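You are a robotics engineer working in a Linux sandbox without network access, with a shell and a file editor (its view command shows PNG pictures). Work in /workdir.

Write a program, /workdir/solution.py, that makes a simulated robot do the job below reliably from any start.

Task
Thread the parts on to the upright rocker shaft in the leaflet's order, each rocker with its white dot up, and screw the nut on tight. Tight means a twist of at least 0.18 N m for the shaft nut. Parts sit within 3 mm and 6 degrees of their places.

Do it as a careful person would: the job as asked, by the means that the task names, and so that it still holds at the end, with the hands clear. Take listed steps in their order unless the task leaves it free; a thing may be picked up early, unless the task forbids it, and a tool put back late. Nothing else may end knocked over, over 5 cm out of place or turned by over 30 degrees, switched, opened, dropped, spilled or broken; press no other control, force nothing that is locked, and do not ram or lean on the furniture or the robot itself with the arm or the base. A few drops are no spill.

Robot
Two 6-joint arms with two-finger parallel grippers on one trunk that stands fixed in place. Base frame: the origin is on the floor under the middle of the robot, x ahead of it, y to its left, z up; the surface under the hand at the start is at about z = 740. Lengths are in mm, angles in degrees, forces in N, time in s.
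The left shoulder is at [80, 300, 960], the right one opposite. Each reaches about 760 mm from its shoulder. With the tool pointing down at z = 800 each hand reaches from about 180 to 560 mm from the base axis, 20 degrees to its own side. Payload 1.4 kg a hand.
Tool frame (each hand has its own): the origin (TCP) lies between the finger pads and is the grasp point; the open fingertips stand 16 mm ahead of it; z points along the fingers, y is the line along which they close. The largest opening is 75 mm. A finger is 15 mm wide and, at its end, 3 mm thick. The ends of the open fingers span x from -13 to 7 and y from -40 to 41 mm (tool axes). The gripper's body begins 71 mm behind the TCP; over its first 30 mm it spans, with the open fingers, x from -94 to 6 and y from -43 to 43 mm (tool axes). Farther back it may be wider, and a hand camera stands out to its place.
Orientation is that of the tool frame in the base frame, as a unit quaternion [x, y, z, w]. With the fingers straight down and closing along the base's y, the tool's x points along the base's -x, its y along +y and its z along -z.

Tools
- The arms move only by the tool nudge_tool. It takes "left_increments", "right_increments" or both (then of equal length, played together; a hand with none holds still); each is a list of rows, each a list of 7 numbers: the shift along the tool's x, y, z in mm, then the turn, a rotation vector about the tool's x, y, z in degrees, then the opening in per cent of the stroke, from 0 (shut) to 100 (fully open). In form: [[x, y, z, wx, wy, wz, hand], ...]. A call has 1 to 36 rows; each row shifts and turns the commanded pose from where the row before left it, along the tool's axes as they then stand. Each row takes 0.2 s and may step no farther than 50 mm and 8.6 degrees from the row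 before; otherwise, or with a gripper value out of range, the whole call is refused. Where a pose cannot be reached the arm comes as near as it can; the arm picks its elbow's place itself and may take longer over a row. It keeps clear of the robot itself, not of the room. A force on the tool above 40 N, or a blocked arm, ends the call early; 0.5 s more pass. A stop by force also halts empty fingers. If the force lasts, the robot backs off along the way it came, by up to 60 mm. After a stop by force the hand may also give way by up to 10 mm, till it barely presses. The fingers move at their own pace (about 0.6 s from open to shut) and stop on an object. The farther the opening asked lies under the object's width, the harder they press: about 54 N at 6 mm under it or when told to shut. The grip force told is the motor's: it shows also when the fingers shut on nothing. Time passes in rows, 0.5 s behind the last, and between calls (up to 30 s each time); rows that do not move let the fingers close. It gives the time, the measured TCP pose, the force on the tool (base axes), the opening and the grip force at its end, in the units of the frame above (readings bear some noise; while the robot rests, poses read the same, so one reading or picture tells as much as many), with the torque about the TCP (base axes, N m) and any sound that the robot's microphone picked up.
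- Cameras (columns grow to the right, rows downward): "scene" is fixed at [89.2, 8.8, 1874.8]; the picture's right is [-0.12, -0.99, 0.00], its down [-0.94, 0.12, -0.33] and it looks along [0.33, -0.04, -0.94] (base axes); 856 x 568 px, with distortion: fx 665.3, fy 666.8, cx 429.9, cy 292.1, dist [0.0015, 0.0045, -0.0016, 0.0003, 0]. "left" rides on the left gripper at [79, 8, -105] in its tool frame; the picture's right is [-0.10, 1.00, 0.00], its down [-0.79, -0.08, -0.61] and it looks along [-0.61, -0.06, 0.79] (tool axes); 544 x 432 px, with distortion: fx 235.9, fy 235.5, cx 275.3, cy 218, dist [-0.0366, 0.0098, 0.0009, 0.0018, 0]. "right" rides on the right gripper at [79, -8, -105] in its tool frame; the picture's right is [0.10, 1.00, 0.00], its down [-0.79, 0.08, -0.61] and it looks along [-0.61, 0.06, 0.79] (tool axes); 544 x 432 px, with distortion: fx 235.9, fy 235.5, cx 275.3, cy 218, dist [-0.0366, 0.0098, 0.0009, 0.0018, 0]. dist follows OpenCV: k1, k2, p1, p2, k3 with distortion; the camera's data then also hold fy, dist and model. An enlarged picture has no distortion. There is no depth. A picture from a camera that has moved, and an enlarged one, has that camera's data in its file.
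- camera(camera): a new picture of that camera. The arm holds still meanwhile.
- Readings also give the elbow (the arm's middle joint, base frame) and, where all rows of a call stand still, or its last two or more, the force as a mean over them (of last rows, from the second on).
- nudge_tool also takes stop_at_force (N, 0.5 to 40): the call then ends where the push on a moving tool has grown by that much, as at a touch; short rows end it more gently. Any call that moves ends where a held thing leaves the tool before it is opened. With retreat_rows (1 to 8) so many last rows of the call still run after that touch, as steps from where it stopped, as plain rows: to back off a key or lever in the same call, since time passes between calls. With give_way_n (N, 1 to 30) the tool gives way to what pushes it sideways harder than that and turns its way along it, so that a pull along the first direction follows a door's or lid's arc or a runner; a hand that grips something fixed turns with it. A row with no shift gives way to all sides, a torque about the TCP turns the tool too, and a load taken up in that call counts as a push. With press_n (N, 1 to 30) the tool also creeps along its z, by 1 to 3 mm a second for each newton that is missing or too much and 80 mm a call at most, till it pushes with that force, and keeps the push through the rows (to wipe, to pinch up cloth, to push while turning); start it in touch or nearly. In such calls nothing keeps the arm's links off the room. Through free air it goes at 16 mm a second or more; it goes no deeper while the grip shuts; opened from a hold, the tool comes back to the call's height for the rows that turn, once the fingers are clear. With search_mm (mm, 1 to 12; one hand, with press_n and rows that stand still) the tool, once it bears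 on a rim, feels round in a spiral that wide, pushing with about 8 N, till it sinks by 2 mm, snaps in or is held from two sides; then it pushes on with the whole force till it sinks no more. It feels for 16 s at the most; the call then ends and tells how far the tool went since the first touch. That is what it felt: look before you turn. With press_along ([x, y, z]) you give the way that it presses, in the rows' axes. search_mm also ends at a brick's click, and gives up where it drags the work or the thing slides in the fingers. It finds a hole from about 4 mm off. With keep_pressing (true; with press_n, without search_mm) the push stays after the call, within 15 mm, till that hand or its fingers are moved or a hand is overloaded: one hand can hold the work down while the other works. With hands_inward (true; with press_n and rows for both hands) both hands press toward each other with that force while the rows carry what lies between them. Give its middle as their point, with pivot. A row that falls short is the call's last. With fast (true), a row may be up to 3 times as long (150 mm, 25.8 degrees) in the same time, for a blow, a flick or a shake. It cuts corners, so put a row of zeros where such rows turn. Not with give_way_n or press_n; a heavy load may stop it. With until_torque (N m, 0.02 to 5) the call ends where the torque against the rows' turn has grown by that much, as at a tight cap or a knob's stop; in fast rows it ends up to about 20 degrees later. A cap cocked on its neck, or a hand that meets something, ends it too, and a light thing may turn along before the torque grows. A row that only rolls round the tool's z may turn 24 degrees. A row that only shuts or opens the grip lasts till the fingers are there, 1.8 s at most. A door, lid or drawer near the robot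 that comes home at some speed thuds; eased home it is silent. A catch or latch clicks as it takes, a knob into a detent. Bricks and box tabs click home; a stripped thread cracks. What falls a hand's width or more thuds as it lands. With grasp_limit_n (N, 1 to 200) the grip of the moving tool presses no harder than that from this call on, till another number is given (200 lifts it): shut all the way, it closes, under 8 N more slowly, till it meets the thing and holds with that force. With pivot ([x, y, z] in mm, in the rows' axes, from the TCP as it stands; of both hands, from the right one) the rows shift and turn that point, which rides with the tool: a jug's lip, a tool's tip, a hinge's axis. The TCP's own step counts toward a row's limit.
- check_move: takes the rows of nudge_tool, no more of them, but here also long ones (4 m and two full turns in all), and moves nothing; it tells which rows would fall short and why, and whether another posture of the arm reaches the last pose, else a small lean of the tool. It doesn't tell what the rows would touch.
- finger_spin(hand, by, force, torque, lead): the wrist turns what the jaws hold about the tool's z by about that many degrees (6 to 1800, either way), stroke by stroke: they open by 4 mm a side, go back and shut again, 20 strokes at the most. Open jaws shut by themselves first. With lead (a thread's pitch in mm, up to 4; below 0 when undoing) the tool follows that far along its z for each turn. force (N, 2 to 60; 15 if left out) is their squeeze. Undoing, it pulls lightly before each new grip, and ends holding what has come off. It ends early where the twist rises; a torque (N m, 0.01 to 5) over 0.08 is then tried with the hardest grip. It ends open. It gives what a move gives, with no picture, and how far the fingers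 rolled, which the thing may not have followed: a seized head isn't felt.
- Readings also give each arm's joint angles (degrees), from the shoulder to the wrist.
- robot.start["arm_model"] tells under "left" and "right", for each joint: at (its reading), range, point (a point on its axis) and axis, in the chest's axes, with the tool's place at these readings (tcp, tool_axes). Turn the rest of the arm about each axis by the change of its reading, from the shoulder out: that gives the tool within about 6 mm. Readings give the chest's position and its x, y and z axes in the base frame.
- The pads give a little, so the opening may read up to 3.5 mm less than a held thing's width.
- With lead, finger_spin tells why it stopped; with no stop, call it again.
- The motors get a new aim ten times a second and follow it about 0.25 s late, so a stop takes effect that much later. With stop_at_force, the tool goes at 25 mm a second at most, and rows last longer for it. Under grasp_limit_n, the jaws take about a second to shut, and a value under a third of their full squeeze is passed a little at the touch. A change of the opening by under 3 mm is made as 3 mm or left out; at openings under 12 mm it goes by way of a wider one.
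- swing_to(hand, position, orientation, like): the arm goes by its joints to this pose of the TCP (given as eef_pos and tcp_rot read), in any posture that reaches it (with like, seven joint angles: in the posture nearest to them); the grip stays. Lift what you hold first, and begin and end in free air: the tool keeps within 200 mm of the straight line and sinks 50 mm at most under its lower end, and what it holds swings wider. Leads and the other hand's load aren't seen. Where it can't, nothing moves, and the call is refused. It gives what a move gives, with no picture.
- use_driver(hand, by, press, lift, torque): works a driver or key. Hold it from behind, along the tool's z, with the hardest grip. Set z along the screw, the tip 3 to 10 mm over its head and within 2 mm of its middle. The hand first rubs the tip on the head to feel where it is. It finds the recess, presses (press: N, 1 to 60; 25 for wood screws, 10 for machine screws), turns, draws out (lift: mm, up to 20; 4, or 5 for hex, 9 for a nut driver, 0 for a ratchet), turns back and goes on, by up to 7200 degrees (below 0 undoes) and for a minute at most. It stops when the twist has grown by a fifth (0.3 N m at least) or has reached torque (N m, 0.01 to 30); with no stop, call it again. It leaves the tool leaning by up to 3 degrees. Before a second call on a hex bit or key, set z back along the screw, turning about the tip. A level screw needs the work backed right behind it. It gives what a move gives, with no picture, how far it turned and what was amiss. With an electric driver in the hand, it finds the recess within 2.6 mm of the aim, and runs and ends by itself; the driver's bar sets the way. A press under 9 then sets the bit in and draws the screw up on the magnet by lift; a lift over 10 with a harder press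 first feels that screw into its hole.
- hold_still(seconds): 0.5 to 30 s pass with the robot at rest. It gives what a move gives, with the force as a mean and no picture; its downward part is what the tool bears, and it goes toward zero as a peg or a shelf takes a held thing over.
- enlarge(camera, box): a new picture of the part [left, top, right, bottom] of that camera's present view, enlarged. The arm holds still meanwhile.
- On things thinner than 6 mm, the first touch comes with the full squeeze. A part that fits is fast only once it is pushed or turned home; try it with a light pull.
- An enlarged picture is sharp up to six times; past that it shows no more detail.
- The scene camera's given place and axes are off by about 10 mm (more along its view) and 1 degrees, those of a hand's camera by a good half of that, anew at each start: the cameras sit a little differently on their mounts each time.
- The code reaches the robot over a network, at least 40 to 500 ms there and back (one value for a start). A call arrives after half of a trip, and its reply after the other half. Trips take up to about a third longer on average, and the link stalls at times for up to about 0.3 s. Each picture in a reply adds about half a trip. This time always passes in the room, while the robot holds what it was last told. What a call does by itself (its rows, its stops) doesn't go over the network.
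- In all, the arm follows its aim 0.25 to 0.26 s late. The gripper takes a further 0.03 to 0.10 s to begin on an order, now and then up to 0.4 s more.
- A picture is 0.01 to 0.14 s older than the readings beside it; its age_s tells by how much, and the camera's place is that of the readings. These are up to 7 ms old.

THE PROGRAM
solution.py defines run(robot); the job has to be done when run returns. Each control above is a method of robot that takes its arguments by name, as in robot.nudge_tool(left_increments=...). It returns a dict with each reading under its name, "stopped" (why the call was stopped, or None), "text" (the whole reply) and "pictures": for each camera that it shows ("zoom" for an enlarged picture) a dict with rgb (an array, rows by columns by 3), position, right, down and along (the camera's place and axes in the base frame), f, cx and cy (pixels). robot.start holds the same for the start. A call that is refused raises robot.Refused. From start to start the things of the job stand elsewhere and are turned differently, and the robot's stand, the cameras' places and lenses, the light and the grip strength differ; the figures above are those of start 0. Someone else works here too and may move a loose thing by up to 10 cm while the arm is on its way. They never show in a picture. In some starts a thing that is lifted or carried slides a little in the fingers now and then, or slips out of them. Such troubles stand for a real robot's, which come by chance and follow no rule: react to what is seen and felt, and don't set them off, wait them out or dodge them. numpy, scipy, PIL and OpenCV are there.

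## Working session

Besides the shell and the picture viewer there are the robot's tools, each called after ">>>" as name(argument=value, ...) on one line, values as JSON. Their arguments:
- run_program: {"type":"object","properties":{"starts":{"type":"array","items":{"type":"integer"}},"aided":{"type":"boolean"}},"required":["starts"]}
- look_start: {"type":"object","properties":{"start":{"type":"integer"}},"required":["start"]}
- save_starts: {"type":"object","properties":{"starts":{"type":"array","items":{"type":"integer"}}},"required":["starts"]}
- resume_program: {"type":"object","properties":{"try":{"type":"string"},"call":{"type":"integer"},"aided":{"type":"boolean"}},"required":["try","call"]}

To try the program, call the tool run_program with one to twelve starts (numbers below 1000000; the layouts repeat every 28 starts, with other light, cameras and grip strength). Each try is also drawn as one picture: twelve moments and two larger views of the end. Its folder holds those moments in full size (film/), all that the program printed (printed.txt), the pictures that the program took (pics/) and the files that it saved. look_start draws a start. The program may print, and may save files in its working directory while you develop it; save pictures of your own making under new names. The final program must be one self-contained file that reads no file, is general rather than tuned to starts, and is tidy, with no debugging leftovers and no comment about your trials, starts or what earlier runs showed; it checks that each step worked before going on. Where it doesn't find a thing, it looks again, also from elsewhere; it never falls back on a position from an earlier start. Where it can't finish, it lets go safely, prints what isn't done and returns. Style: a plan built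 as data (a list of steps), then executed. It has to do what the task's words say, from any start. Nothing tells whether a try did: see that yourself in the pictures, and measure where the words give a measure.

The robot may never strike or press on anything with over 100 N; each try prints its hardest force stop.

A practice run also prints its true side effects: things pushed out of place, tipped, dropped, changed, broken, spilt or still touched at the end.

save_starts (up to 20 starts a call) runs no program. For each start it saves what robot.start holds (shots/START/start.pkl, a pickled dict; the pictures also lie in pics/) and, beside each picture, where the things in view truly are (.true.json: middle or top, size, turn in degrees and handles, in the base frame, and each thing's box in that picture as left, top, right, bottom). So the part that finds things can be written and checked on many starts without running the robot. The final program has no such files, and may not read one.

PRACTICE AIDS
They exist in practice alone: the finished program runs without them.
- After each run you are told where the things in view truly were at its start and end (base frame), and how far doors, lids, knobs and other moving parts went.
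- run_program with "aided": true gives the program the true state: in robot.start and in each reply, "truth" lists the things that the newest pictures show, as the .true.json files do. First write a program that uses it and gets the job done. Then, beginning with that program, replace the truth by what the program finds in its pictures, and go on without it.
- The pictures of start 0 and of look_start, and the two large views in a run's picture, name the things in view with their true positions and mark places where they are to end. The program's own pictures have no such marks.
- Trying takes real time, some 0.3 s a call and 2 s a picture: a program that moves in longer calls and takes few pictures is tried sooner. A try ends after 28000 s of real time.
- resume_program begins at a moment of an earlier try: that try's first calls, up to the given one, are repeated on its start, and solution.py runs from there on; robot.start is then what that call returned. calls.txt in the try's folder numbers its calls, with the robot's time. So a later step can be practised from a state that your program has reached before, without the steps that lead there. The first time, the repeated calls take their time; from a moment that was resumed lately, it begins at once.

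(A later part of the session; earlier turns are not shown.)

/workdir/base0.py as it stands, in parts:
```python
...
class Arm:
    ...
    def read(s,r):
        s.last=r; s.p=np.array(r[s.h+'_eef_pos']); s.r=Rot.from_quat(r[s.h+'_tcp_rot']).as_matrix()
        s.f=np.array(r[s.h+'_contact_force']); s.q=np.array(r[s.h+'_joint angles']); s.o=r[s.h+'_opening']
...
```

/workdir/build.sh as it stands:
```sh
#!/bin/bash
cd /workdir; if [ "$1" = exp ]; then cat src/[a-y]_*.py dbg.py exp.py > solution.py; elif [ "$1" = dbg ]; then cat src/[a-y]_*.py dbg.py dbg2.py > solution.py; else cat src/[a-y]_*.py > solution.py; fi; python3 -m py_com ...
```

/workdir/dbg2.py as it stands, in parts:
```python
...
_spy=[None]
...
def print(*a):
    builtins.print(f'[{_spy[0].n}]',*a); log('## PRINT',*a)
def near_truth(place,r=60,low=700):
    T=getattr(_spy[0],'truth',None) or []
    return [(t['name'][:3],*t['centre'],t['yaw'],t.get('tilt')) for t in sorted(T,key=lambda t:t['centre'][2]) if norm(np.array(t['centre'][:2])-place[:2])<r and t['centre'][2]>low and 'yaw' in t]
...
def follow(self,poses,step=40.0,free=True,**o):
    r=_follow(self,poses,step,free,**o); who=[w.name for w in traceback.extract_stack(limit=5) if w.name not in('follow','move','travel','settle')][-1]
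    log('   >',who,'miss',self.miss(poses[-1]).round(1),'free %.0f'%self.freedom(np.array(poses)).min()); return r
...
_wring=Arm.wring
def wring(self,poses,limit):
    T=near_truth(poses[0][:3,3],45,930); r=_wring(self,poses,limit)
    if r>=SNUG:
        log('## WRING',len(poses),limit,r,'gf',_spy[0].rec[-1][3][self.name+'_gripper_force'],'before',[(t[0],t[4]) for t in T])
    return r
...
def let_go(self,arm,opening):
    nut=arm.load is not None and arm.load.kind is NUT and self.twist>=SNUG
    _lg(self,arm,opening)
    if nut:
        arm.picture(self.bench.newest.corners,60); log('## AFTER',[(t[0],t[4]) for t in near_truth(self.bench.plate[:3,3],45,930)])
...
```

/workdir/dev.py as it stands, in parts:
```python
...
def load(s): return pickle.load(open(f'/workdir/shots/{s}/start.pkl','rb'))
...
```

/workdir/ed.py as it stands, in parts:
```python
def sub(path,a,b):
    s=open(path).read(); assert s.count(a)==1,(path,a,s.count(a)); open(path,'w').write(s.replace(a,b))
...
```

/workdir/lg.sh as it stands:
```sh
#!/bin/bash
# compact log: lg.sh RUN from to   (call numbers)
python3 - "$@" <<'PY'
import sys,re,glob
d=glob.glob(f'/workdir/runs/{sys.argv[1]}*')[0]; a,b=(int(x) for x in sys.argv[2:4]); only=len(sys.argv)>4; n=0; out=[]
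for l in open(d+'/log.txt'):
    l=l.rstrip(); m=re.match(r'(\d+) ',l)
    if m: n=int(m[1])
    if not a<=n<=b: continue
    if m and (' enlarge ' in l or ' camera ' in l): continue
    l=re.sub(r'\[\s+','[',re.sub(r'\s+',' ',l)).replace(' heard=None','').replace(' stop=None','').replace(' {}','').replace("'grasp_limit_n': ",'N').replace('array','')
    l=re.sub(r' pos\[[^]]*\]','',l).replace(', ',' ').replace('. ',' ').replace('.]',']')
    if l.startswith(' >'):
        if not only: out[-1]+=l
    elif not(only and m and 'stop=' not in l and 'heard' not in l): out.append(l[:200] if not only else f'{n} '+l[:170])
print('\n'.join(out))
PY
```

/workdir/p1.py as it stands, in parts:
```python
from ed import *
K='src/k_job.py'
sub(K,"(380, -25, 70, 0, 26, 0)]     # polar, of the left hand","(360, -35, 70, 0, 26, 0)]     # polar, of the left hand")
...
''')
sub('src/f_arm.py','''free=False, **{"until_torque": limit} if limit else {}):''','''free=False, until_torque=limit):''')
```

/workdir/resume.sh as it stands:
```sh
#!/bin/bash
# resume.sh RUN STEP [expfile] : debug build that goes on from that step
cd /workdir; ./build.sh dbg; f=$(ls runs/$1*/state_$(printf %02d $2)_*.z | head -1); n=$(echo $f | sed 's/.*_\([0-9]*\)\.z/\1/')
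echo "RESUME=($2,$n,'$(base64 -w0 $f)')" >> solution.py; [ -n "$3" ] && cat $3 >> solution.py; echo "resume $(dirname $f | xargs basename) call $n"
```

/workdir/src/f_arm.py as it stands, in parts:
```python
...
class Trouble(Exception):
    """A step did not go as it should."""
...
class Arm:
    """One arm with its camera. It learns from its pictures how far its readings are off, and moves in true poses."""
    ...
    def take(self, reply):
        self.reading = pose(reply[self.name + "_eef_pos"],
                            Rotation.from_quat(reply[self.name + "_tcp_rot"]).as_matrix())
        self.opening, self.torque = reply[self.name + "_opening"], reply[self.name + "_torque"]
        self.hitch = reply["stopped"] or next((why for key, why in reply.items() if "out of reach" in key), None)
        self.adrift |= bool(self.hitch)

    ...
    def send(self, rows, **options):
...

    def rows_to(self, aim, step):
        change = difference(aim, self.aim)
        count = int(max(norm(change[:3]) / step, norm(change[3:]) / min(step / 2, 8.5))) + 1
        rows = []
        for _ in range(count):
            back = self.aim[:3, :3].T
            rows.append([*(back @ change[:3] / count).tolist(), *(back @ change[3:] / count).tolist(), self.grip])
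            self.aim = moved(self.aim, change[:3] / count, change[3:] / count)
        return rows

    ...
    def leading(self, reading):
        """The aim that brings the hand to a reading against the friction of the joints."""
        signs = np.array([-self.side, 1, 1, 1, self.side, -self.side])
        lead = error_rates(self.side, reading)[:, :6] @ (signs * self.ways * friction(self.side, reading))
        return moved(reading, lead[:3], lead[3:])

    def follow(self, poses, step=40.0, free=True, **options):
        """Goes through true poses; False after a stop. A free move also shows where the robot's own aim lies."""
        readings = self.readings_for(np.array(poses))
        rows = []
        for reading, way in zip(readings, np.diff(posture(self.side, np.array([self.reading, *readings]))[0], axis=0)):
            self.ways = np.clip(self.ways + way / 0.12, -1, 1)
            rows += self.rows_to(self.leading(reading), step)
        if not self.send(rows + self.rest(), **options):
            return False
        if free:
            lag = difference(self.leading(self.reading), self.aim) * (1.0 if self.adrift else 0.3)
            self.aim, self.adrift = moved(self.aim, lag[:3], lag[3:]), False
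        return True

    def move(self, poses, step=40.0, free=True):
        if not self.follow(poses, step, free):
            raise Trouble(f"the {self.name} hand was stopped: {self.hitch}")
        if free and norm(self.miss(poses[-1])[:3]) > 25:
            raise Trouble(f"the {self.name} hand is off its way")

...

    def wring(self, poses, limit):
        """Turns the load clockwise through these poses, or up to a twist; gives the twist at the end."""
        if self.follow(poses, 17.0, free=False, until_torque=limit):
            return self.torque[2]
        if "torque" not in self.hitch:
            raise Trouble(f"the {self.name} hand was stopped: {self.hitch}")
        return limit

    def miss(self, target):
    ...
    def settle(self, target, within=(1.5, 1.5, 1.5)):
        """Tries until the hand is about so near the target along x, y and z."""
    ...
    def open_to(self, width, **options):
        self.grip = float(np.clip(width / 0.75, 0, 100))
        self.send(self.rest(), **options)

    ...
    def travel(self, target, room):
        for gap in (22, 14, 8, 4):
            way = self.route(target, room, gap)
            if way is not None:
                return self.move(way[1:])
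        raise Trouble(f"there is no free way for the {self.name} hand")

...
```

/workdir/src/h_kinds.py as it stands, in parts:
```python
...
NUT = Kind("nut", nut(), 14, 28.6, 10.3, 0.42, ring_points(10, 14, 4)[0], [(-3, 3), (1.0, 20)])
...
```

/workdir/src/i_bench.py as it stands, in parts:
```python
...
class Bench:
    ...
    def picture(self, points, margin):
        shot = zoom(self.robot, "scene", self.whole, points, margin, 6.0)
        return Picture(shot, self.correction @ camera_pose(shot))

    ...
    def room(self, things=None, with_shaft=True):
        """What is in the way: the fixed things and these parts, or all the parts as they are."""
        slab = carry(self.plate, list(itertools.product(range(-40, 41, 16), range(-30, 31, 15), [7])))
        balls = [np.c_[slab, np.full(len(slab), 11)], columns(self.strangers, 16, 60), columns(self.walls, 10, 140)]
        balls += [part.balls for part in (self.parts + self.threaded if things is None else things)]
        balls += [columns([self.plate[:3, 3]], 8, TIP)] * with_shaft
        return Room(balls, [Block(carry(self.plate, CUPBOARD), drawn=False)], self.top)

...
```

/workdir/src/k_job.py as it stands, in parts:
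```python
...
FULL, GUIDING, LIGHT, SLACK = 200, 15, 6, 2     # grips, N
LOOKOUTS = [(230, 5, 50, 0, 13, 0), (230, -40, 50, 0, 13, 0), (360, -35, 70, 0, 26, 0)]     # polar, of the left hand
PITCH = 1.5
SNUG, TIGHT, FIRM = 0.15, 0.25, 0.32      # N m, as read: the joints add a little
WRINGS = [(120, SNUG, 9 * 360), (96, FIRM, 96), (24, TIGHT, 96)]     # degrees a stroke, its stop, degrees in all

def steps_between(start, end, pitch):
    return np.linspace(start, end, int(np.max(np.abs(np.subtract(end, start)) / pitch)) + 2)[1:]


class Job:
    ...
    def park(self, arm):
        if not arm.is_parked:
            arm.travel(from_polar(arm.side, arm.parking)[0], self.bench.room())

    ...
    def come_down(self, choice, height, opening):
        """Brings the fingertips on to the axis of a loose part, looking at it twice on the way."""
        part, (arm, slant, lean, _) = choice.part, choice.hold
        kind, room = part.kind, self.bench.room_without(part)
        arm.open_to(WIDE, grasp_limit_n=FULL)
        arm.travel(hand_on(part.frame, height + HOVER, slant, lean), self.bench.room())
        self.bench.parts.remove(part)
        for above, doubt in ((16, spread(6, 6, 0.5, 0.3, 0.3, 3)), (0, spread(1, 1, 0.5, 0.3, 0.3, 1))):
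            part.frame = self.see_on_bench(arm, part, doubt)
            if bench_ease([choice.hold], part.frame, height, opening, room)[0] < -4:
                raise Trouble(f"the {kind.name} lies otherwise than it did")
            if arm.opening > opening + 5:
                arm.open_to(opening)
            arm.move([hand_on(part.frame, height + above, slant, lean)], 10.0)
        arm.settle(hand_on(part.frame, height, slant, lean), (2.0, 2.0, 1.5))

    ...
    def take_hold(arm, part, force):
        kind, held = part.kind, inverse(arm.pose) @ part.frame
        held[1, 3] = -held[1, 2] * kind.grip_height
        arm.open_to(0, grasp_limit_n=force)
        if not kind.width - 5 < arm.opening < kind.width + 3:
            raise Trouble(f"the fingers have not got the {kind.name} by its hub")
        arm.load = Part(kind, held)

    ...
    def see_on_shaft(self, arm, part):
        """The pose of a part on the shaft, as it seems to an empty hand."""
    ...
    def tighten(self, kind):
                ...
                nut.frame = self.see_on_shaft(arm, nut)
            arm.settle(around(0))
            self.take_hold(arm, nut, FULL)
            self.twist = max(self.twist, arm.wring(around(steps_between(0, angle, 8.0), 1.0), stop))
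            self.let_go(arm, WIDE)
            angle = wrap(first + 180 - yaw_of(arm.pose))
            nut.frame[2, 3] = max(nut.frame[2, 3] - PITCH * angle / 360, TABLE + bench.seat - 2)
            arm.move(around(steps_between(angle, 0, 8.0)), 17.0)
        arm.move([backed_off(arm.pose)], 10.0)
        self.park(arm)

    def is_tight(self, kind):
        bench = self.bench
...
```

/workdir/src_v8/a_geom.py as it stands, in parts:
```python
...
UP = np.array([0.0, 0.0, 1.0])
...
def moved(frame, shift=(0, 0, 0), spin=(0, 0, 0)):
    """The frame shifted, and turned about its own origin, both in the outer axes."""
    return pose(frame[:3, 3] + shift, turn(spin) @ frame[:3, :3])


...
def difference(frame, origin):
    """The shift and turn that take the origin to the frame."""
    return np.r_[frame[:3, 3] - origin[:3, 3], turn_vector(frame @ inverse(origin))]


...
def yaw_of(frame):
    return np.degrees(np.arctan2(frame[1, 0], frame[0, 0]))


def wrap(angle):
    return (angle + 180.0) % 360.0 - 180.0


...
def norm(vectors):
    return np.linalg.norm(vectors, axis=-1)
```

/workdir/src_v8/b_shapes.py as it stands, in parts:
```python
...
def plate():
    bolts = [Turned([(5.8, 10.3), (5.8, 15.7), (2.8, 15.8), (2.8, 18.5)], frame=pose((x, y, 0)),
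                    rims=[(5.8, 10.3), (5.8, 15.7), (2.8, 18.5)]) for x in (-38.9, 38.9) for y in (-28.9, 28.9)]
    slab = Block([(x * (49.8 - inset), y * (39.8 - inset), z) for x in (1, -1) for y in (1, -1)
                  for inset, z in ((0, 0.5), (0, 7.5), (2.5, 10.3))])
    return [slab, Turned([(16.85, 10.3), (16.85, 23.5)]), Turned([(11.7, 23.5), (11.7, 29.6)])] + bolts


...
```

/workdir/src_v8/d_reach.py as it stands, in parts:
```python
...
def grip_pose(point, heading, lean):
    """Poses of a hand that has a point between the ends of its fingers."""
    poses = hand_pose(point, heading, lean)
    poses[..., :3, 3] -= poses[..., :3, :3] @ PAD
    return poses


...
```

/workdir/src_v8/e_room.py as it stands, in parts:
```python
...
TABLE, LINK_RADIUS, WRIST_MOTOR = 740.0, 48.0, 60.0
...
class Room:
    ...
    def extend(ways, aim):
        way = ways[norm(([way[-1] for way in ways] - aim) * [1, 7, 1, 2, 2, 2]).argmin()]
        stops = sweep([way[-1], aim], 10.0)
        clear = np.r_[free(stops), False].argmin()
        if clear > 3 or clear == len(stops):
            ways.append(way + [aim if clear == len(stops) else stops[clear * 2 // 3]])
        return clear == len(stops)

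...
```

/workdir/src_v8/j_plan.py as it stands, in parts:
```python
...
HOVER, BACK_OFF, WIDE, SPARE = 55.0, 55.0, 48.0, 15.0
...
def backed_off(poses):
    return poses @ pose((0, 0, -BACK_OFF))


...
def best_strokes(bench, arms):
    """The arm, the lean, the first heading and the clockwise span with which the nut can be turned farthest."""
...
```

>>> resume_program(try="068_start503", call=653, aided=true)

```text
start 503: the program ran to its end; ended at 1584 s after 64 calls; force stops 0; side effects: none; picture: runs/069_start503/film.png
truly, at the start (base frame, mm): inlet rocker middle [378.0, -43.0, 747.0], turned -169.0 degrees; shaft pedestal middle [541.0, 30.0, 749.0], turned -162.0 degrees; exhaust rocker middle [271.0, -36.0, 747.0], turned -132.0 degrees; spacer spring middle [538.0, 169.0, 750.0], turned -82.0 degrees; inlet rocker middle [300.0, 266.0, 747.0], turned 15.0 degrees; shaft pedestal middle [359.0, -150.0, 749.0], turned 97.0 degrees; exhaust rocker middle [332.0, -245.0, 747.0], turned 96.0 degrees; spacer spring middle [357.0, 150.0, 750.0], turned -124.0 degrees; inlet rocker middle [439.0, 258.0, 747.0], turned -68.0 degrees; shaft pedestal middle [290.0, 66.0, 749.0], turned -44.0 degrees; exhaust rocker middle [499.0, -97.0, 747.0], turned 178.0 degrees; end collar middle [590.0, 175.0, 744.0], turned 100.0 degrees; shaft nut middle [491.0, 178.0, 747.0], turned 68.0 degrees; new nozzle middle [435.0, -330.0, 767.0], turned 90.0 degrees; new spacer middle [345.0, -330.0, 746.0], turned 90.0 degrees; rusty spacer middle [535.0, -330.0, 746.0], turned 90.0 degrees
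truly, at the end (base frame, mm): inlet rocker middle [405.0, 38.0, 777.0], turned -90.0 degrees; shaft pedestal middle [396.0, 40.0, 859.0], turned -92.0 degrees; exhaust rocker middle [406.0, 36.0, 875.0], turned -92.0 degrees; inlet rocker middle [405.0, 38.0, 843.0], turned -91.0 degrees; shaft pedestal middle [395.0, 41.0, 925.0], turned -93.0 degrees; exhaust rocker middle [405.0, 36.0, 941.0], turned -93.0 degrees; spacer spring middle [405.0, 40.0, 892.0], turned -171.0 degrees; inlet rocker middle [405.0, 38.0, 909.0], turned -93.0 degrees; shaft pedestal middle [396.0, 40.0, 793.0], turned -90.0 degrees; exhaust rocker middle [406.0, 36.0, 809.0], turned -89.0 degrees; end collar middle [405.0, 40.0, 952.0], turned 7.0 degrees; shaft nut middle [405.0, 40.0, 963.0], turned 66.0 degrees; leaflet middle [759.0, 73.0, 873.0], turned -84.0 degrees; right spares cupboard door middle [479.0, 688.0, 920.0], turned to 0.0 degrees (shut 0.0, open 105.0); new nozzle middle [435.0, -330.0, 767.0], turned 90.0 degrees; rusty spacer middle [535.0, -330.0, 746.0], turned 90.0 degrees
truly, parts that move: right spares cupboard door turns from 0 (shut) to 105 (open) degrees: 0 at the start, 0 to 0 on the way, 0 at the end
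[569] EXP 0 3 Tz 0.04 0.02 about nut 0.06 F [4.5 1.9 0.3] hand 2.8 
[571] EXP 0 6 Tz 0.06 0.02 about nut 0.06 F [5.4 1.4 0.9] hand 5.8 
[573] EXP 0 9 Tz 0.07 0.03 about nut 0.06 F [3.2 0.6 0.6] hand 8.7 
[575] EXP 0 12 Tz 0.05 0.07 about nut 0.11 F [4.5 0.6 1.2] hand 12.0 
[577] EXP 0 15 Tz 0.01 0.06 about nut 0.09 F [4.4 0.6 1.1] hand 14.4 
[579] EXP 0 18 Tz 0.04 0.05 about nut 0.07 F [3.5 1.9 1.5] hand 17.5 
[581] EXP 0 21 Tz 0.03 0.03 about nut 0.05 F [3.9 1.  0.8] hand 20.9 
[583] EXP 0 24 Tz 0.06 0.05 about nut 0.07 F [3.8 1.6 0.3] hand 23.7 
[585] EXP 0 27 Tz 0.06 0.08 about nut 0.11 F [4.2 0.6 1.2] hand 27.2 
[592] EXP 1 3 Tz 0.16 0.11 about nut 0.15 F [5.2 0.8 0.7] hand 1.7 [('exh', -90.0), ('end', 11.0), ('sha', 75.0)]
[595] EXP 1 6 Tz 0.11 0.01 about nut 0.04 F [ 4.   1.7 -0.1] hand 4.7 [('exh', -90.0), ('end', 11.0), ('sha', 74.0)]
[598] EXP 1 9 Tz 0.03 0.01 about nut 0.05 F [ 5.8  1.5 -0.9] hand 7.9 [('exh', -90.0), ('end', 11.0), ('sha', 74.0)]
[601] EXP 1 12 Tz 0.17 0.03 about nut 0.07 F [ 4.9  2.2 -0.4] hand 11.0 [('exh', -90.0), ('end', 11.0), ('sha', 74.0)]
[604] EXP 1 15 Tz 0.12 0.14 about nut 0.16 F [3.  0.9 0.8] hand 13.2 [('exh', -90.0), ('end', 10.0), ('sha', 74.0)]
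[607] EXP 1 18 Tz 0.2 0.23 about nut 0.26 F [4.5 1.4 1.5] hand 16.1 [('exh', -91.0), ('end', 10.0), ('sha', 72.0)]
[610] EXP 1 21 Tz 0.23 0.23 about nut 0.26 F [4.1 0.4 0.6] hand 18.8 [('exh', -92.0), ('end', 9.0), ('sha', 70.0)]
[613] EXP 1 24 Tz 0.25 0.26 about nut 0.29 F [4.9 0.7 1.5] hand 21.8 [('exh', -92.0), ('end', 8.0), ('sha', 68.0)]
[616] EXP 1 27 Tz 0.34 0.22 about nut 0.25 F [4.4 1.3 1.3] hand 24.9 [('exh', -93.0), ('end', 7.0), ('sha', 66.0)]
[618] cpu 1
```

```bash
cd /workdir; cat > t94.py <<'EOF'
import re,glob,numpy as np,pickle
from scipy.spatial.transform import Rotation as R
np.set_printoptions(precision=2,suppress=True,linewidth=200)
for d in sorted(glob.glob('runs/068*')):
    st,rec=pickle.load(open(d+'/rec.pkl','rb')); A=[];B=[]
    for r in rec:
        kw=[x for x in r if isinstance(x,dict)]
        if len(kw)>1 and kw[0].get('until_torque')==0.15 and not kw[1]['stopped']:
            n='left' if 'left_increments' in kw[0] else 'right'; o=kw[1]
            r_=-R.from_quat(o[n+'_tcp_rot']).apply([1.2,0,12])/1000
            A.append(o[n+'_torque'][2]); B.append(A[-1]+np.cross(r_,o[n+'_contact_force'])[2])
    print(d[-3:],n,len(A),np.array(A),'sd %.3f %.3f'%(np.std(A[:-1]),np.std(B[:-1])))
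EOF
python3 t94.py
```

```text
500 left 17 [ 0.09  0.05  0.01  0.09  0.03  0.04  0.09  0.04 -0.01  0.    0.04  0.04  0.06  0.06  0.07  0.05  0.06] sd 0.029 0.032
501 right 17 [0.09 0.   0.07 0.   0.04 0.04 0.06 0.06 0.03 0.05 0.03 0.03 0.02 0.03 0.04 0.06 0.09] sd 0.023 0.029
502 left 17 [-0.01  0.02  0.    0.02  0.02  0.03  0.06  0.    0.02  0.01  0.04  0.06  0.03  0.06  0.07  0.04  0.08] sd 0.023 0.028
503 right 17 [-0.02  0.1   0.06  0.01  0.07  0.05  0.03  0.05  0.05  0.07  0.07  0.1   0.09  0.08  0.05  0.07  0.06] sd 0.031 0.034
504 right 17 [ 0.03  0.11  0.06  0.06  0.05  0.1   0.01  0.1   0.08  0.12  0.06  0.01  0.04  0.02 -0.01  0.04  0.01] sd 0.038 0.038
505 right 17 [ 0.07 -0.03  0.05  0.01  0.04  0.08  0.05 -0.01  0.04  0.01 -0.01  0.03  0.05  0.02  0.08  0.03  0.05] sd 0.031 0.035
506 left 17 [0.03 0.06 0.   0.05 0.08 0.04 0.08 0.08 0.03 0.05 0.04 0.02 0.04 0.04 0.03 0.1  0.06] sd 0.025 0.028
507 left 17 [ 0.04  0.12  0.02  0.04  0.04  0.    0.06  0.02  0.07  0.    0.06  0.    0.01 -0.02  0.01  0.03  0.02] sd 0.034 0.038
508 left 18 [0.01 0.05 0.06 0.08 0.12 0.01 0.02 0.06 0.09 0.06 0.08 0.08 0.06 0.05 0.11 0.04 0.01 0.02] sd 0.032 0.036
509 left 20 [0.01 0.06 0.03 0.05 0.05 0.   0.03 0.08 0.09 0.01 0.05 0.06 0.09 0.03 0.04 0.03 0.07 0.04 0.03 0.04] sd 0.025 0.033
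510 left 17 [ 0.06  0.1   0.    0.07  0.02  0.03  0.09  0.03  0.02  0.05  0.05  0.03  0.07  0.06 -0.01  0.05  0.06] sd 0.029 0.034
511 right 17 [0.06 0.07 0.05 0.06 0.09 0.07 0.05 0.01 0.05 0.07 0.04 0.07 0.05 0.07 0.08 0.03 0.04] sd 0.019 0.023
```

```bash
cd /workdir && ./lg.sh 068_start503 636 648 | cut -c1-170; cat > exp_tight.py <<'EOF'

def experiment(job):
    bench, kind = job.bench, NUT; R=job.robot
    for a in job.arms: a.take(R.hold_still(seconds=0.5)); a.aim=a.reading.copy(); a.adrift=True; a.grip=a.opening/.75
    nut = bench.newest; nut.frame[2,3]=TABLE+bench.seat
    arm, lean, first, span = best_strokes(bench, job.arms)
    def around(angles, press=0.0):
        return grip_pose(nut.frame[:3, 3] + (kind.grip_height - press) * UP, first - angles, lean)
    def tr():
        arm.picture(nut.corners,60); return [(t[0],t[4]) for t in near_truth(bench.plate[:3,3],45,930)]
    nut.frame = job.see_on_shaft(arm, nut)
    arm.move(around(steps_between(0,START,8.0)), 17.0)
    for angle in ANGLES:
        arm.settle(around(START)); b=tr()
        job.take_hold(arm, nut, FULL)
        rows=[]; arm.send=lambda r,**o: rows.extend(r) or True
        Arm.rows_to,old=(lambda self,aim,step: (lambda c,back: (setattr(self,'aim',moved(self.aim,c[:3],c[3:])),[[*(back@c[:3]).tolist(),*(back@c[3:]).tolist(),self.grip]])[1])(difference(aim,self.aim),self.aim[:3,:3].T)),Arm.rows_to
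        arm.follow(around(steps_between(START,START+angle,PER),1.0),17.0,free=False); del arm.send; Arm.rows_to=old
        arm.send(rows,**(dict(fast=True) if PER>8.5 else {})); T=[arm.torque[2]]; F=_spy[0].rec[-1][3][arm.name+'_contact_force']; h=arm.hitch
        job.let_go(arm, WIDE)
        print('EXP',angle,len(rows),T,F,h,b,tr())
        arm.move(around(steps_between(START+angle, START, 8.0)), 17.0)
EOF
cp exp_tight.py /tmp/x.py; echo "START,ANGLES,PER=30,(44,22,22),15" >> /tmp/x.py; ./resume.sh 068_start503 30 /tmp/x.py
```

```text
636 t1488.9 right rows17 g0 {'until_torque': 0.15} o26.2 gf53.7 F[-0.3 0.1 1.4] T[0.18 -0.01 -0.04] stop=stopped in row 9 (right hand): the torque grew by the amount aske
## WRING 16 0.15 0.15 gf 53.7 before [('exh' -86.0) ('end' 15.0) ('sha' 150.0)]
637 t1490.0 right rows1 g64 o48.0 gf0.2 F[1.0 1.3 0.3] T[0.02 0.01 -0.03]
## AFTER [('exh' -89.0) ('end' 12.0) ('sha' 87.0)]
639 t1492.7 right rows9 g64 o48.0 gf0.0 F[-4.4 -2.2 -0.6] T[0.0 -0.04 -0.05] > tighten miss [1.5 0.5 1 0.2 -0.1 -0.3] free 25
640 t1493.8 right rows2 g64 o48.0 gf0.1 F[5.6 2.9 2.5] T[-0.08 0.01 -0.06] > tighten miss [-4.5 -2.4 0.5 -0.1 0.2 0.2] free 25
641 t1494.8 right rows2 g64 o48.0 gf0.0 F[8.3 3.8 2.6] T[-0.07 0.02 -0.01] > tighten miss [-1.2 -1.7 -0.8 -0.1 0.3 -0.3] free 25
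642 t1495.9 right rows2 g64 o48.0 gf0.0 F[2.8 1.6 0.4] T[-0.08 -0.02 -0.01] > tighten miss [-1.2 -0.1 -1.8 -0.2 0.3 -0.1] free 25
643 t1497.0 right rows2 g64 o48.0 gf0.0 F[2.9 0.5 0.5] T[0.03 -0.05 0.03] > tighten miss [-0.1 -0.1 0 -0 0.1 -0.3] free 25
644 t1498.5 right rows1 g0 {N200} o26.2 gf54.2 F[1.2 0.2 1.0] T[-0.13 0.04 -0.06]
645 t1499.9 right rows14 g0 {'until_torque': 0.32} o26.2 gf54.2 F[-2.7 -0.7 0.4] T[0.12 0.15 0.0] stop=stopped in row 3 (right hand): the torque grew by the amount asked;
## WRING 13 0.32 0.32 gf 54.2 before [('exh' -89.0) ('end' 12.0) ('sha' 87.0)]
646 t1501.0 right rows1 g64 o48.0 gf0.1 F[-1.9 -0.7 -1.1] T[-0.01 0.02 -0.1]
## AFTER [('exh' -89.0) ('end' 12.0) ('sha' 75.0)]
648 t1502.5 right rows3 g64 o48.0 gf0.1 F[-5.1 -1.8 -1.6] T[-0.05 -0.06 -0.08] > tighten miss [0.2 -0.1 1.3 0.1 -0.5 -0.5] free 25
resume 068_start503 call 554
```

>>> resume_program(try="068_start503", call=643, aided=true)

```text
start 503: the program ran to its end; ended at 1525 s after 27 calls; force stops 0; side effects: none; picture: runs/070_start503/film.png
truly, at the start (base frame, mm): inlet rocker middle [378.0, -43.0, 747.0], turned -169.0 degrees; shaft pedestal middle [541.0, 30.0, 749.0], turned -162.0 degrees; exhaust rocker middle [271.0, -36.0, 747.0], turned -132.0 degrees; spacer spring middle [538.0, 169.0, 750.0], turned -82.0 degrees; inlet rocker middle [300.0, 266.0, 747.0], turned 15.0 degrees; shaft pedestal middle [359.0, -150.0, 749.0], turned 97.0 degrees; exhaust rocker middle [332.0, -245.0, 747.0], turned 96.0 degrees; spacer spring middle [357.0, 150.0, 750.0], turned -124.0 degrees; inlet rocker middle [439.0, 258.0, 747.0], turned -68.0 degrees; shaft pedestal middle [290.0, 66.0, 749.0], turned -44.0 degrees; exhaust rocker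 middle [499.0, -97.0, 747.0], turned 178.0 degrees; end collar middle [590.0, 175.0, 744.0], turned 100.0 degrees; shaft nut middle [491.0, 178.0, 747.0], turned 68.0 degrees; new nozzle middle [435.0, -330.0, 767.0], turned 90.0 degrees; new spacer middle [345.0, -330.0, 746.0], turned 90.0 degrees; rusty spacer middle [535.0, -330.0, 746.0], turned 90.0 degrees
truly, at the end (base frame, mm): inlet rocker middle [405.0, 38.0, 777.0], turned -90.0 degrees; shaft pedestal middle [396.0, 40.0, 859.0], turned -90.0 degrees; exhaust rocker middle [406.0, 36.0, 875.0], turned -90.0 degrees; inlet rocker middle [405.0, 38.0, 843.0], turned -90.0 degrees; shaft pedestal middle [396.0, 40.0, 925.0], turned -91.0 degrees; exhaust rocker middle [406.0, 36.0, 941.0], turned -91.0 degrees; spacer spring middle [405.0, 40.0, 892.0], turned -169.0 degrees; inlet rocker middle [405.0, 38.0, 909.0], turned -91.0 degrees; shaft pedestal middle [396.0, 40.0, 793.0], turned -90.0 degrees; exhaust rocker middle [406.0, 36.0, 809.0], turned -89.0 degrees; end collar middle [405.0, 40.0, 952.0], turned 10.0 degrees; shaft nut middle [405.0, 40.0, 963.0], turned 59.0 degrees; leaflet middle [759.0, 73.0, 873.0], turned -84.0 degrees; right spares cupboard door middle [479.0, 688.0, 920.0], turned to 0.0 degrees (shut 0.0, open 105.0); new nozzle middle [435.0, -330.0, 767.0], turned 90.0 degrees; new spacer middle [345.0, -330.0, 746.0], turned 90.0 degrees
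truly, parts that move: right spares cupboard door turns from 0 (shut) to 105 (open) degrees: 0 at the start, 0 to 0 on the way, 0 at the end
[565] EXP 44 4 [0.33] [-1.7, -3.4, -0.7] None [('exh', -89.0), ('end', 12.0), ('sha', 87.0)] [('exh', -90.0), ('end', 11.0), ('sha', 60.0)]
[572] EXP 22 3 [0.23] [2.6, 2.9, 0.7] None [('exh', -90.0), ('end', 11.0), ('sha', 60.0)] [('exh', -90.0), ('end', 11.0), ('sha', 59.0)]
[580] EXP 22 3 [0.18] [3.4, 1.3, 0.2] None [('exh', -90.0), ('end', 11.0), ('sha', 59.0)] [('exh', -91.0), ('end', 10.0), ('sha', 59.0)]
[581] cpu 0
```

```bash
cd /workdir && cp exp_tight.py /tmp/x.py; echo "START,ANGLES,PER=28,(63,30,45),16" >> /tmp/x.py; ./resume.sh 068_start503 30 /tmp/x.py
```

```text
resume 068_start503 call 554
```

>>> resume_program(try="068_start503", call=643, aided=true)

```text
start 503: the program ran to its end; ended at 1527 s after 27 calls; force stops 0; side effects: none; picture: runs/071_start503/film.png
truly, at the start (base frame, mm): inlet rocker middle [378.0, -43.0, 747.0], turned -169.0 degrees; shaft pedestal middle [541.0, 30.0, 749.0], turned -162.0 degrees; exhaust rocker middle [271.0, -36.0, 747.0], turned -132.0 degrees; spacer spring middle [538.0, 169.0, 750.0], turned -82.0 degrees; inlet rocker middle [300.0, 266.0, 747.0], turned 15.0 degrees; shaft pedestal middle [359.0, -150.0, 749.0], turned 97.0 degrees; exhaust rocker middle [332.0, -245.0, 747.0], turned 96.0 degrees; spacer spring middle [357.0, 150.0, 750.0], turned -124.0 degrees; inlet rocker middle [439.0, 258.0, 747.0], turned -68.0 degrees; shaft pedestal middle [290.0, 66.0, 749.0], turned -44.0 degrees; exhaust rocker middle [499.0, -97.0, 747.0], turned 178.0 degrees; end collar middle [590.0, 175.0, 744.0], turned 100.0 degrees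; shaft nut middle [491.0, 178.0, 747.0], turned 68.0 degrees; new nozzle middle [435.0, -330.0, 767.0], turned 90.0 degrees; new spacer middle [345.0, -330.0, 746.0], turned 90.0 degrees; rusty spacer middle [535.0, -330.0, 746.0], turned 90.0 degrees
truly, at the end (base frame, mm): inlet rocker middle [405.0, 38.0, 777.0], turned -90.0 degrees; shaft pedestal middle [396.0, 40.0, 859.0], turned -90.0 degrees; exhaust rocker middle [406.0, 36.0, 875.0], turned -90.0 degrees; inlet rocker middle [405.0, 38.0, 843.0], turned -90.0 degrees; shaft pedestal middle [396.0, 40.0, 925.0], turned -91.0 degrees; exhaust rocker middle [406.0, 36.0, 941.0], turned -91.0 degrees; spacer spring middle [405.0, 40.0, 892.0], turned -169.0 degrees; inlet rocker middle [405.0, 38.0, 909.0], turned -91.0 degrees; shaft pedestal middle [396.0, 40.0, 793.0], turned -90.0 degrees; exhaust rocker middle [406.0, 36.0, 809.0], turned -89.0 degrees; end collar middle [405.0, 40.0, 952.0], turned 10.0 degrees; shaft nut middle [405.0, 40.0, 963.0], turned 58.0 degrees; leaflet middle [759.0, 73.0, 873.0], turned -84.0 degrees; right spares cupboard door middle [479.0, 688.0, 920.0], turned to 0.0 degrees (shut 0.0, open 105.0); new nozzle middle [435.0, -330.0, 767.0], turned 90.0 degrees; new spacer middle [345.0, -330.0, 746.0], turned 90.0 degrees
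truly, parts that move: right spares cupboard door turns from 0 (shut) to 105 (open) degrees: 0 at the start, 0 to 0 on the way, 0 at the end
[566] EXP 63 5 [0.3] [-2.2, -5.6, -0.2] None [('exh', -89.0), ('end', 12.0), ('sha', 87.0)] [('exh', -90.0), ('end', 11.0), ('sha', 60.0)]
[573] EXP 30 3 [0.2] [3.6, 2.2, 1.4] None [('exh', -90.0), ('end', 11.0), ('sha', 60.0)] [('exh', -90.0), ('end', 11.0), ('sha', 59.0)]
[580] EXP 45 4 [0.5] [0.7, -3.7, 0.0] None [('exh', -90.0), ('end', 11.0), ('sha', 59.0)] [('exh', -91.0), ('end', 10.0), ('sha', 58.0)]
[581] cpu 0
```

```bash
cd /workdir && grep -h -o "heard=[^=]*" runs/07[01]*/log.txt | sort | uniq -c; cat > /tmp/x.py <<'EOF'

def experiment(job):
    bench, kind = job.bench, NUT; R=job.robot
    for a in job.arms: a.take(R.hold_still(seconds=0.5)); a.aim=a.reading.copy(); a.adrift=True; a.grip=a.opening/.75
    nut = bench.newest; nut.frame[2,3]=TABLE+bench.seat
    arm, lean, first, span = best_strokes(bench, job.arms)
    def around(angles, press=0.0):
        return grip_pose(nut.frame[:3, 3] + (kind.grip_height - press) * UP, first - angles, lean)
    def tr():
        arm.picture(nut.corners,60); return ' '.join(f'{t[4]:.0f}' for t in near_truth(bench.plate[:3,3],45,930))
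    nut.frame = job.see_on_shaft(arm, nut)
    arm.move(around(steps_between(0,20,8.0)), 17.0); arm.settle(around(20))
    job.take_hold(arm, nut, FULL)
    for angle in [8,16]+list(range(20,92,4)):
        arm.wring(around(np.array([20+angle]), 1.0), None); o=R.hold_still(seconds=0.5)
        print(angle,arm.torque[2],o[arm.name+'_torque'][2],'o',arm.opening,'|',tr())
    job.let_go(arm, WIDE); print(tr(),[t for t in _spy[0].truth if 'nut' in t['name'] and t['centre'][2]>900])
EOF
./resume.sh 068_start503 30 /tmp/x.py
```

```text
     34 heard=None stop
resume 068_start503 call 554
```

>>> resume_program(try="068_start503", call=643, aided=true)

```text
start 503: the program ran to its end; ended at 1555 s after 69 calls; force stops 0; side effects: none; picture: runs/072_start503/film.png
truly, at the start (base frame, mm): inlet rocker middle [378.0, -43.0, 747.0], turned -169.0 degrees; shaft pedestal middle [541.0, 30.0, 749.0], turned -162.0 degrees; exhaust rocker middle [271.0, -36.0, 747.0], turned -132.0 degrees; spacer spring middle [538.0, 169.0, 750.0], turned -82.0 degrees; inlet rocker middle [300.0, 266.0, 747.0], turned 15.0 degrees; shaft pedestal middle [359.0, -150.0, 749.0], turned 97.0 degrees; exhaust rocker middle [332.0, -245.0, 747.0], turned 96.0 degrees; spacer spring middle [357.0, 150.0, 750.0], turned -124.0 degrees; inlet rocker middle [439.0, 258.0, 747.0], turned -68.0 degrees; shaft pedestal middle [290.0, 66.0, 749.0], turned -44.0 degrees; exhaust rocker middle [499.0, -97.0, 747.0], turned 178.0 degrees; end collar middle [590.0, 175.0, 744.0], turned 100.0 degrees; shaft nut middle [491.0, 178.0, 747.0], turned 68.0 degrees; new nozzle middle [435.0, -330.0, 767.0], turned 90.0 degrees; new spacer middle [345.0, -330.0, 746.0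], turned 90.0 degrees; rusty spacer middle [535.0, -330.0, 746.0], turned 90.0 degrees
truly, at the end (base frame, mm): shaft pedestal middle [396.0, 41.0, 859.0], turned -95.0 degrees; exhaust rocker middle [405.0, 36.0, 875.0], turned -96.0 degrees; inlet rocker middle [405.0, 38.0, 843.0], turned -94.0 degrees; shaft pedestal middle [396.0, 42.0, 925.0], turned -100.0 degrees; exhaust rocker middle [405.0, 36.0, 941.0], turned -101.0 degrees; spacer spring middle [405.0, 40.0, 892.0], turned -176.0 degrees; inlet rocker middle [405.0, 38.0, 909.0], turned -99.0 degrees; end collar middle [405.0, 40.0, 952.0], turned -1.0 degrees; shaft nut middle [405.0, 40.0, 963.0], turned 57.0 degrees; leaflet middle [759.0, 73.0, 873.0], turned -84.0 degrees; right spares cupboard door middle [479.0, 688.0, 920.0], turned to 0.0 degrees (shut 0.0, open 105.0); new nozzle middle [435.0, -330.0, 767.0], turned 90.0 degrees; new spacer middle [345.0, -330.0, 746.0], turned 90.0 degrees
truly, parts that move: right spares cupboard door turns from 0 (shut) to 105 (open) degrees: 0 at the start, 0 to 0 on the way, 0 at the end
[564] 8 0.14 0.03 o 26.6 | -89 12 83
[567] 16 0.14 0.07 o 26.2 | -90 11 82
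[570] 20 0.16 0.18 o 26.2 | -90 11 80
[573] 24 0.2 0.24 o 25.9 | -91 10 76
[576] 28 0.27 0.23 o 26.2 | -92 9 73
[579] 32 0.31 0.26 o 26.2 | -93 8 70
[582] 36 0.4 0.3 o 26.2 | -94 6 66
[585] 40 0.34 0.33 o 26.4 | -95 5 64
[588] 44 0.43 0.31 o 26.4 | -96 4 62
[591] 48 0.44 0.32 o 26.6 | -97 3 61
[594] 52 0.36 0.3 o 26.6 | -98 2 60
[597] 56 0.31 0.3 o 26.9 | -98 2 60
[600] 60 0.19 0.12 o 26.6 | -98 2 60
[603] 64 0.08 0.11 o 26.4 | -98 1 60
[606] 68 0.24 0.08 o 26.2 | -98 1 60
[609] 72 0.3 0.36 o 26.2 | -99 1 59
[612] 76 0.37 0.3 o 26.4 | -100 0 58
[615] 80 0.36 0.35 o 26.4 | -100 -1 57
[618] 84 0.3 0.28 o 26.6 | -101 -1 57
[621] 88 0.3 0.3 o 26.9 | -101 -1 56
[623] -101 -1 57 [{'name': 'shaft nut', 'centre': [405.0, 40.0, 963.0], 'size': [28.0, 28.0, 14.0], 'yaw': 57.0, 'tilt': 0, 'foot_top_z': [956.0, 970.0]}]
[623] cpu 1
```

```bash
cd /workdir && cat > /tmp/e.py <<'EOF'
import sys,re; sys.path.insert(0,'/workdir')
from ed import sub
sub('src/f_arm.py','''    def rows_to(self, aim, step):
        change = difference(aim, self.aim)
        count = int(max(norm(change[:3]) / step, norm(change[3:]) / min(step / 2, 8.5))) + 1
''','''    def rows_to(self, aim, step, fast):
        change = difference(aim, self.aim)
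        count = int(max(norm(change[:3]) / step, norm(change[3:]) / (25 if fast else min(step / 2, 8.5)))) + 1
''')
sub('src/f_arm.py','rows += self.rows_to(self.leading(reading), step)','rows += self.rows_to(self.leading(reading), step, "fast" in options)')
sub('src/f_arm.py','''    def wring(self, poses, limit):
        """Turns the load clockwise through these poses, or up to a twist; gives the twist at the end."""
        if self.follow(poses, 17.0, free=False, until_torque=limit):
            return self.torque[2]
        if "torque" not in self.hitch:
            raise Trouble(f"the {self.name} hand was stopped: {self.hitch}")
        return limit
''','''    def wring(self, poses, **options):
        """Turns the load clockwise through these poses; gives the twist at the end, or that which stopped it."""
        if self.follow(poses, 17.0, free=False, **options):
            return self.torque[2]
        if "until_torque" in options and "torque" in self.hitch:
            return options["until_torque"]
        raise Trouble(f"the {self.name} hand was stopped: {self.hitch}")
''')
s=open('src/k_job.py').read()
a=s.index('SNUG, TIGHT, FIRM'); b=s.index('\n\n\ndef steps_between')
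s=s[:a]+'''SNUG, TIGHT = 0.15, 0.27      # N m, as read: the joints add about 0.05
WRINGS = (64, 54, 44, 59, 49, 39)     # degrees; all unlike, as the twist dips where the fingers slip over a knurl'''+s[b:]
a=s.index('        arm.open_to(WIDE, grasp_limit_n=FULL)\n        arm.travel(backed_off(around(0))'); b=s.index('        arm.move([backed_off(arm.pose)], 10.0)\n        self.park(arm)\n\n    def is_tight')
s=s[:a]+'''        def stroke(angle, pace, **options):
            arm.settle(around(0))
            self.take_hold(arm, nut, FULL)
            twist = arm.wring(around(steps_between(0, angle, pace), 1.0), **options)
            self.let_go(arm, WIDE)
            angle = wrap(first + 180 - yaw_of(arm.pose))
            nut.frame[2, 3] = max(nut.frame[2, 3] - PITCH * angle / 360, TABLE + bench.seat - 2)
            arm.move(around(steps_between(angle, 0, 8.0)), 17.0)
            return twist

        arm.open_to(WIDE, grasp_limit_n=FULL)
        arm.travel(backed_off(around(0)), bench.room())
        nut.frame = self.see_on_shaft(arm, nut)
        arm.move([around(0)], 8.0)
        for number in range(int(MOST_TURNS * 360 / span)):
            if number % 4 == 0:
                nut.frame = self.see_on_shaft(arm, nut)
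            if stroke(span, 8.0, until_torque=SNUG) >= SNUG:
                break
        for angle in np.multiply(WRINGS, min(span / max(WRINGS), 1)):
            self.twist = stroke(angle, 16.5, fast=True)
            if self.twist >= TIGHT:
                break
'''+s[b:]
s=s.replace('PITCH = 1.5\n','PITCH, MOST_TURNS = 1.5, 9\n')
open('src/k_job.py','w').write(s)
sub('dbg2.py','''def wring(self,poses,limit):
    T=near_truth(poses[0][:3,3],45,930); r=_wring(self,poses,limit)
    if r>=SNUG:
''','''def wring(self,poses,**o):
    limit=o.get('until_torque'); T=near_truth(poses[0][:3,3],45,930); r=_wring(self,poses,**o); self.wrung=r>=SNUG or not limit
    if self.wrung:
''')
sub('dbg2.py','and self.twist>=SNUG',"and getattr(arm,'wrung',0)")
EOF
python3 /tmp/e.py && ./build.sh && awk 'length>120{print FILENAME": "FNR": "length}' src/*.py; rm -rf runs/06[7-9]*/pics; ./build.sh dbg
```

```text
(no output)
```

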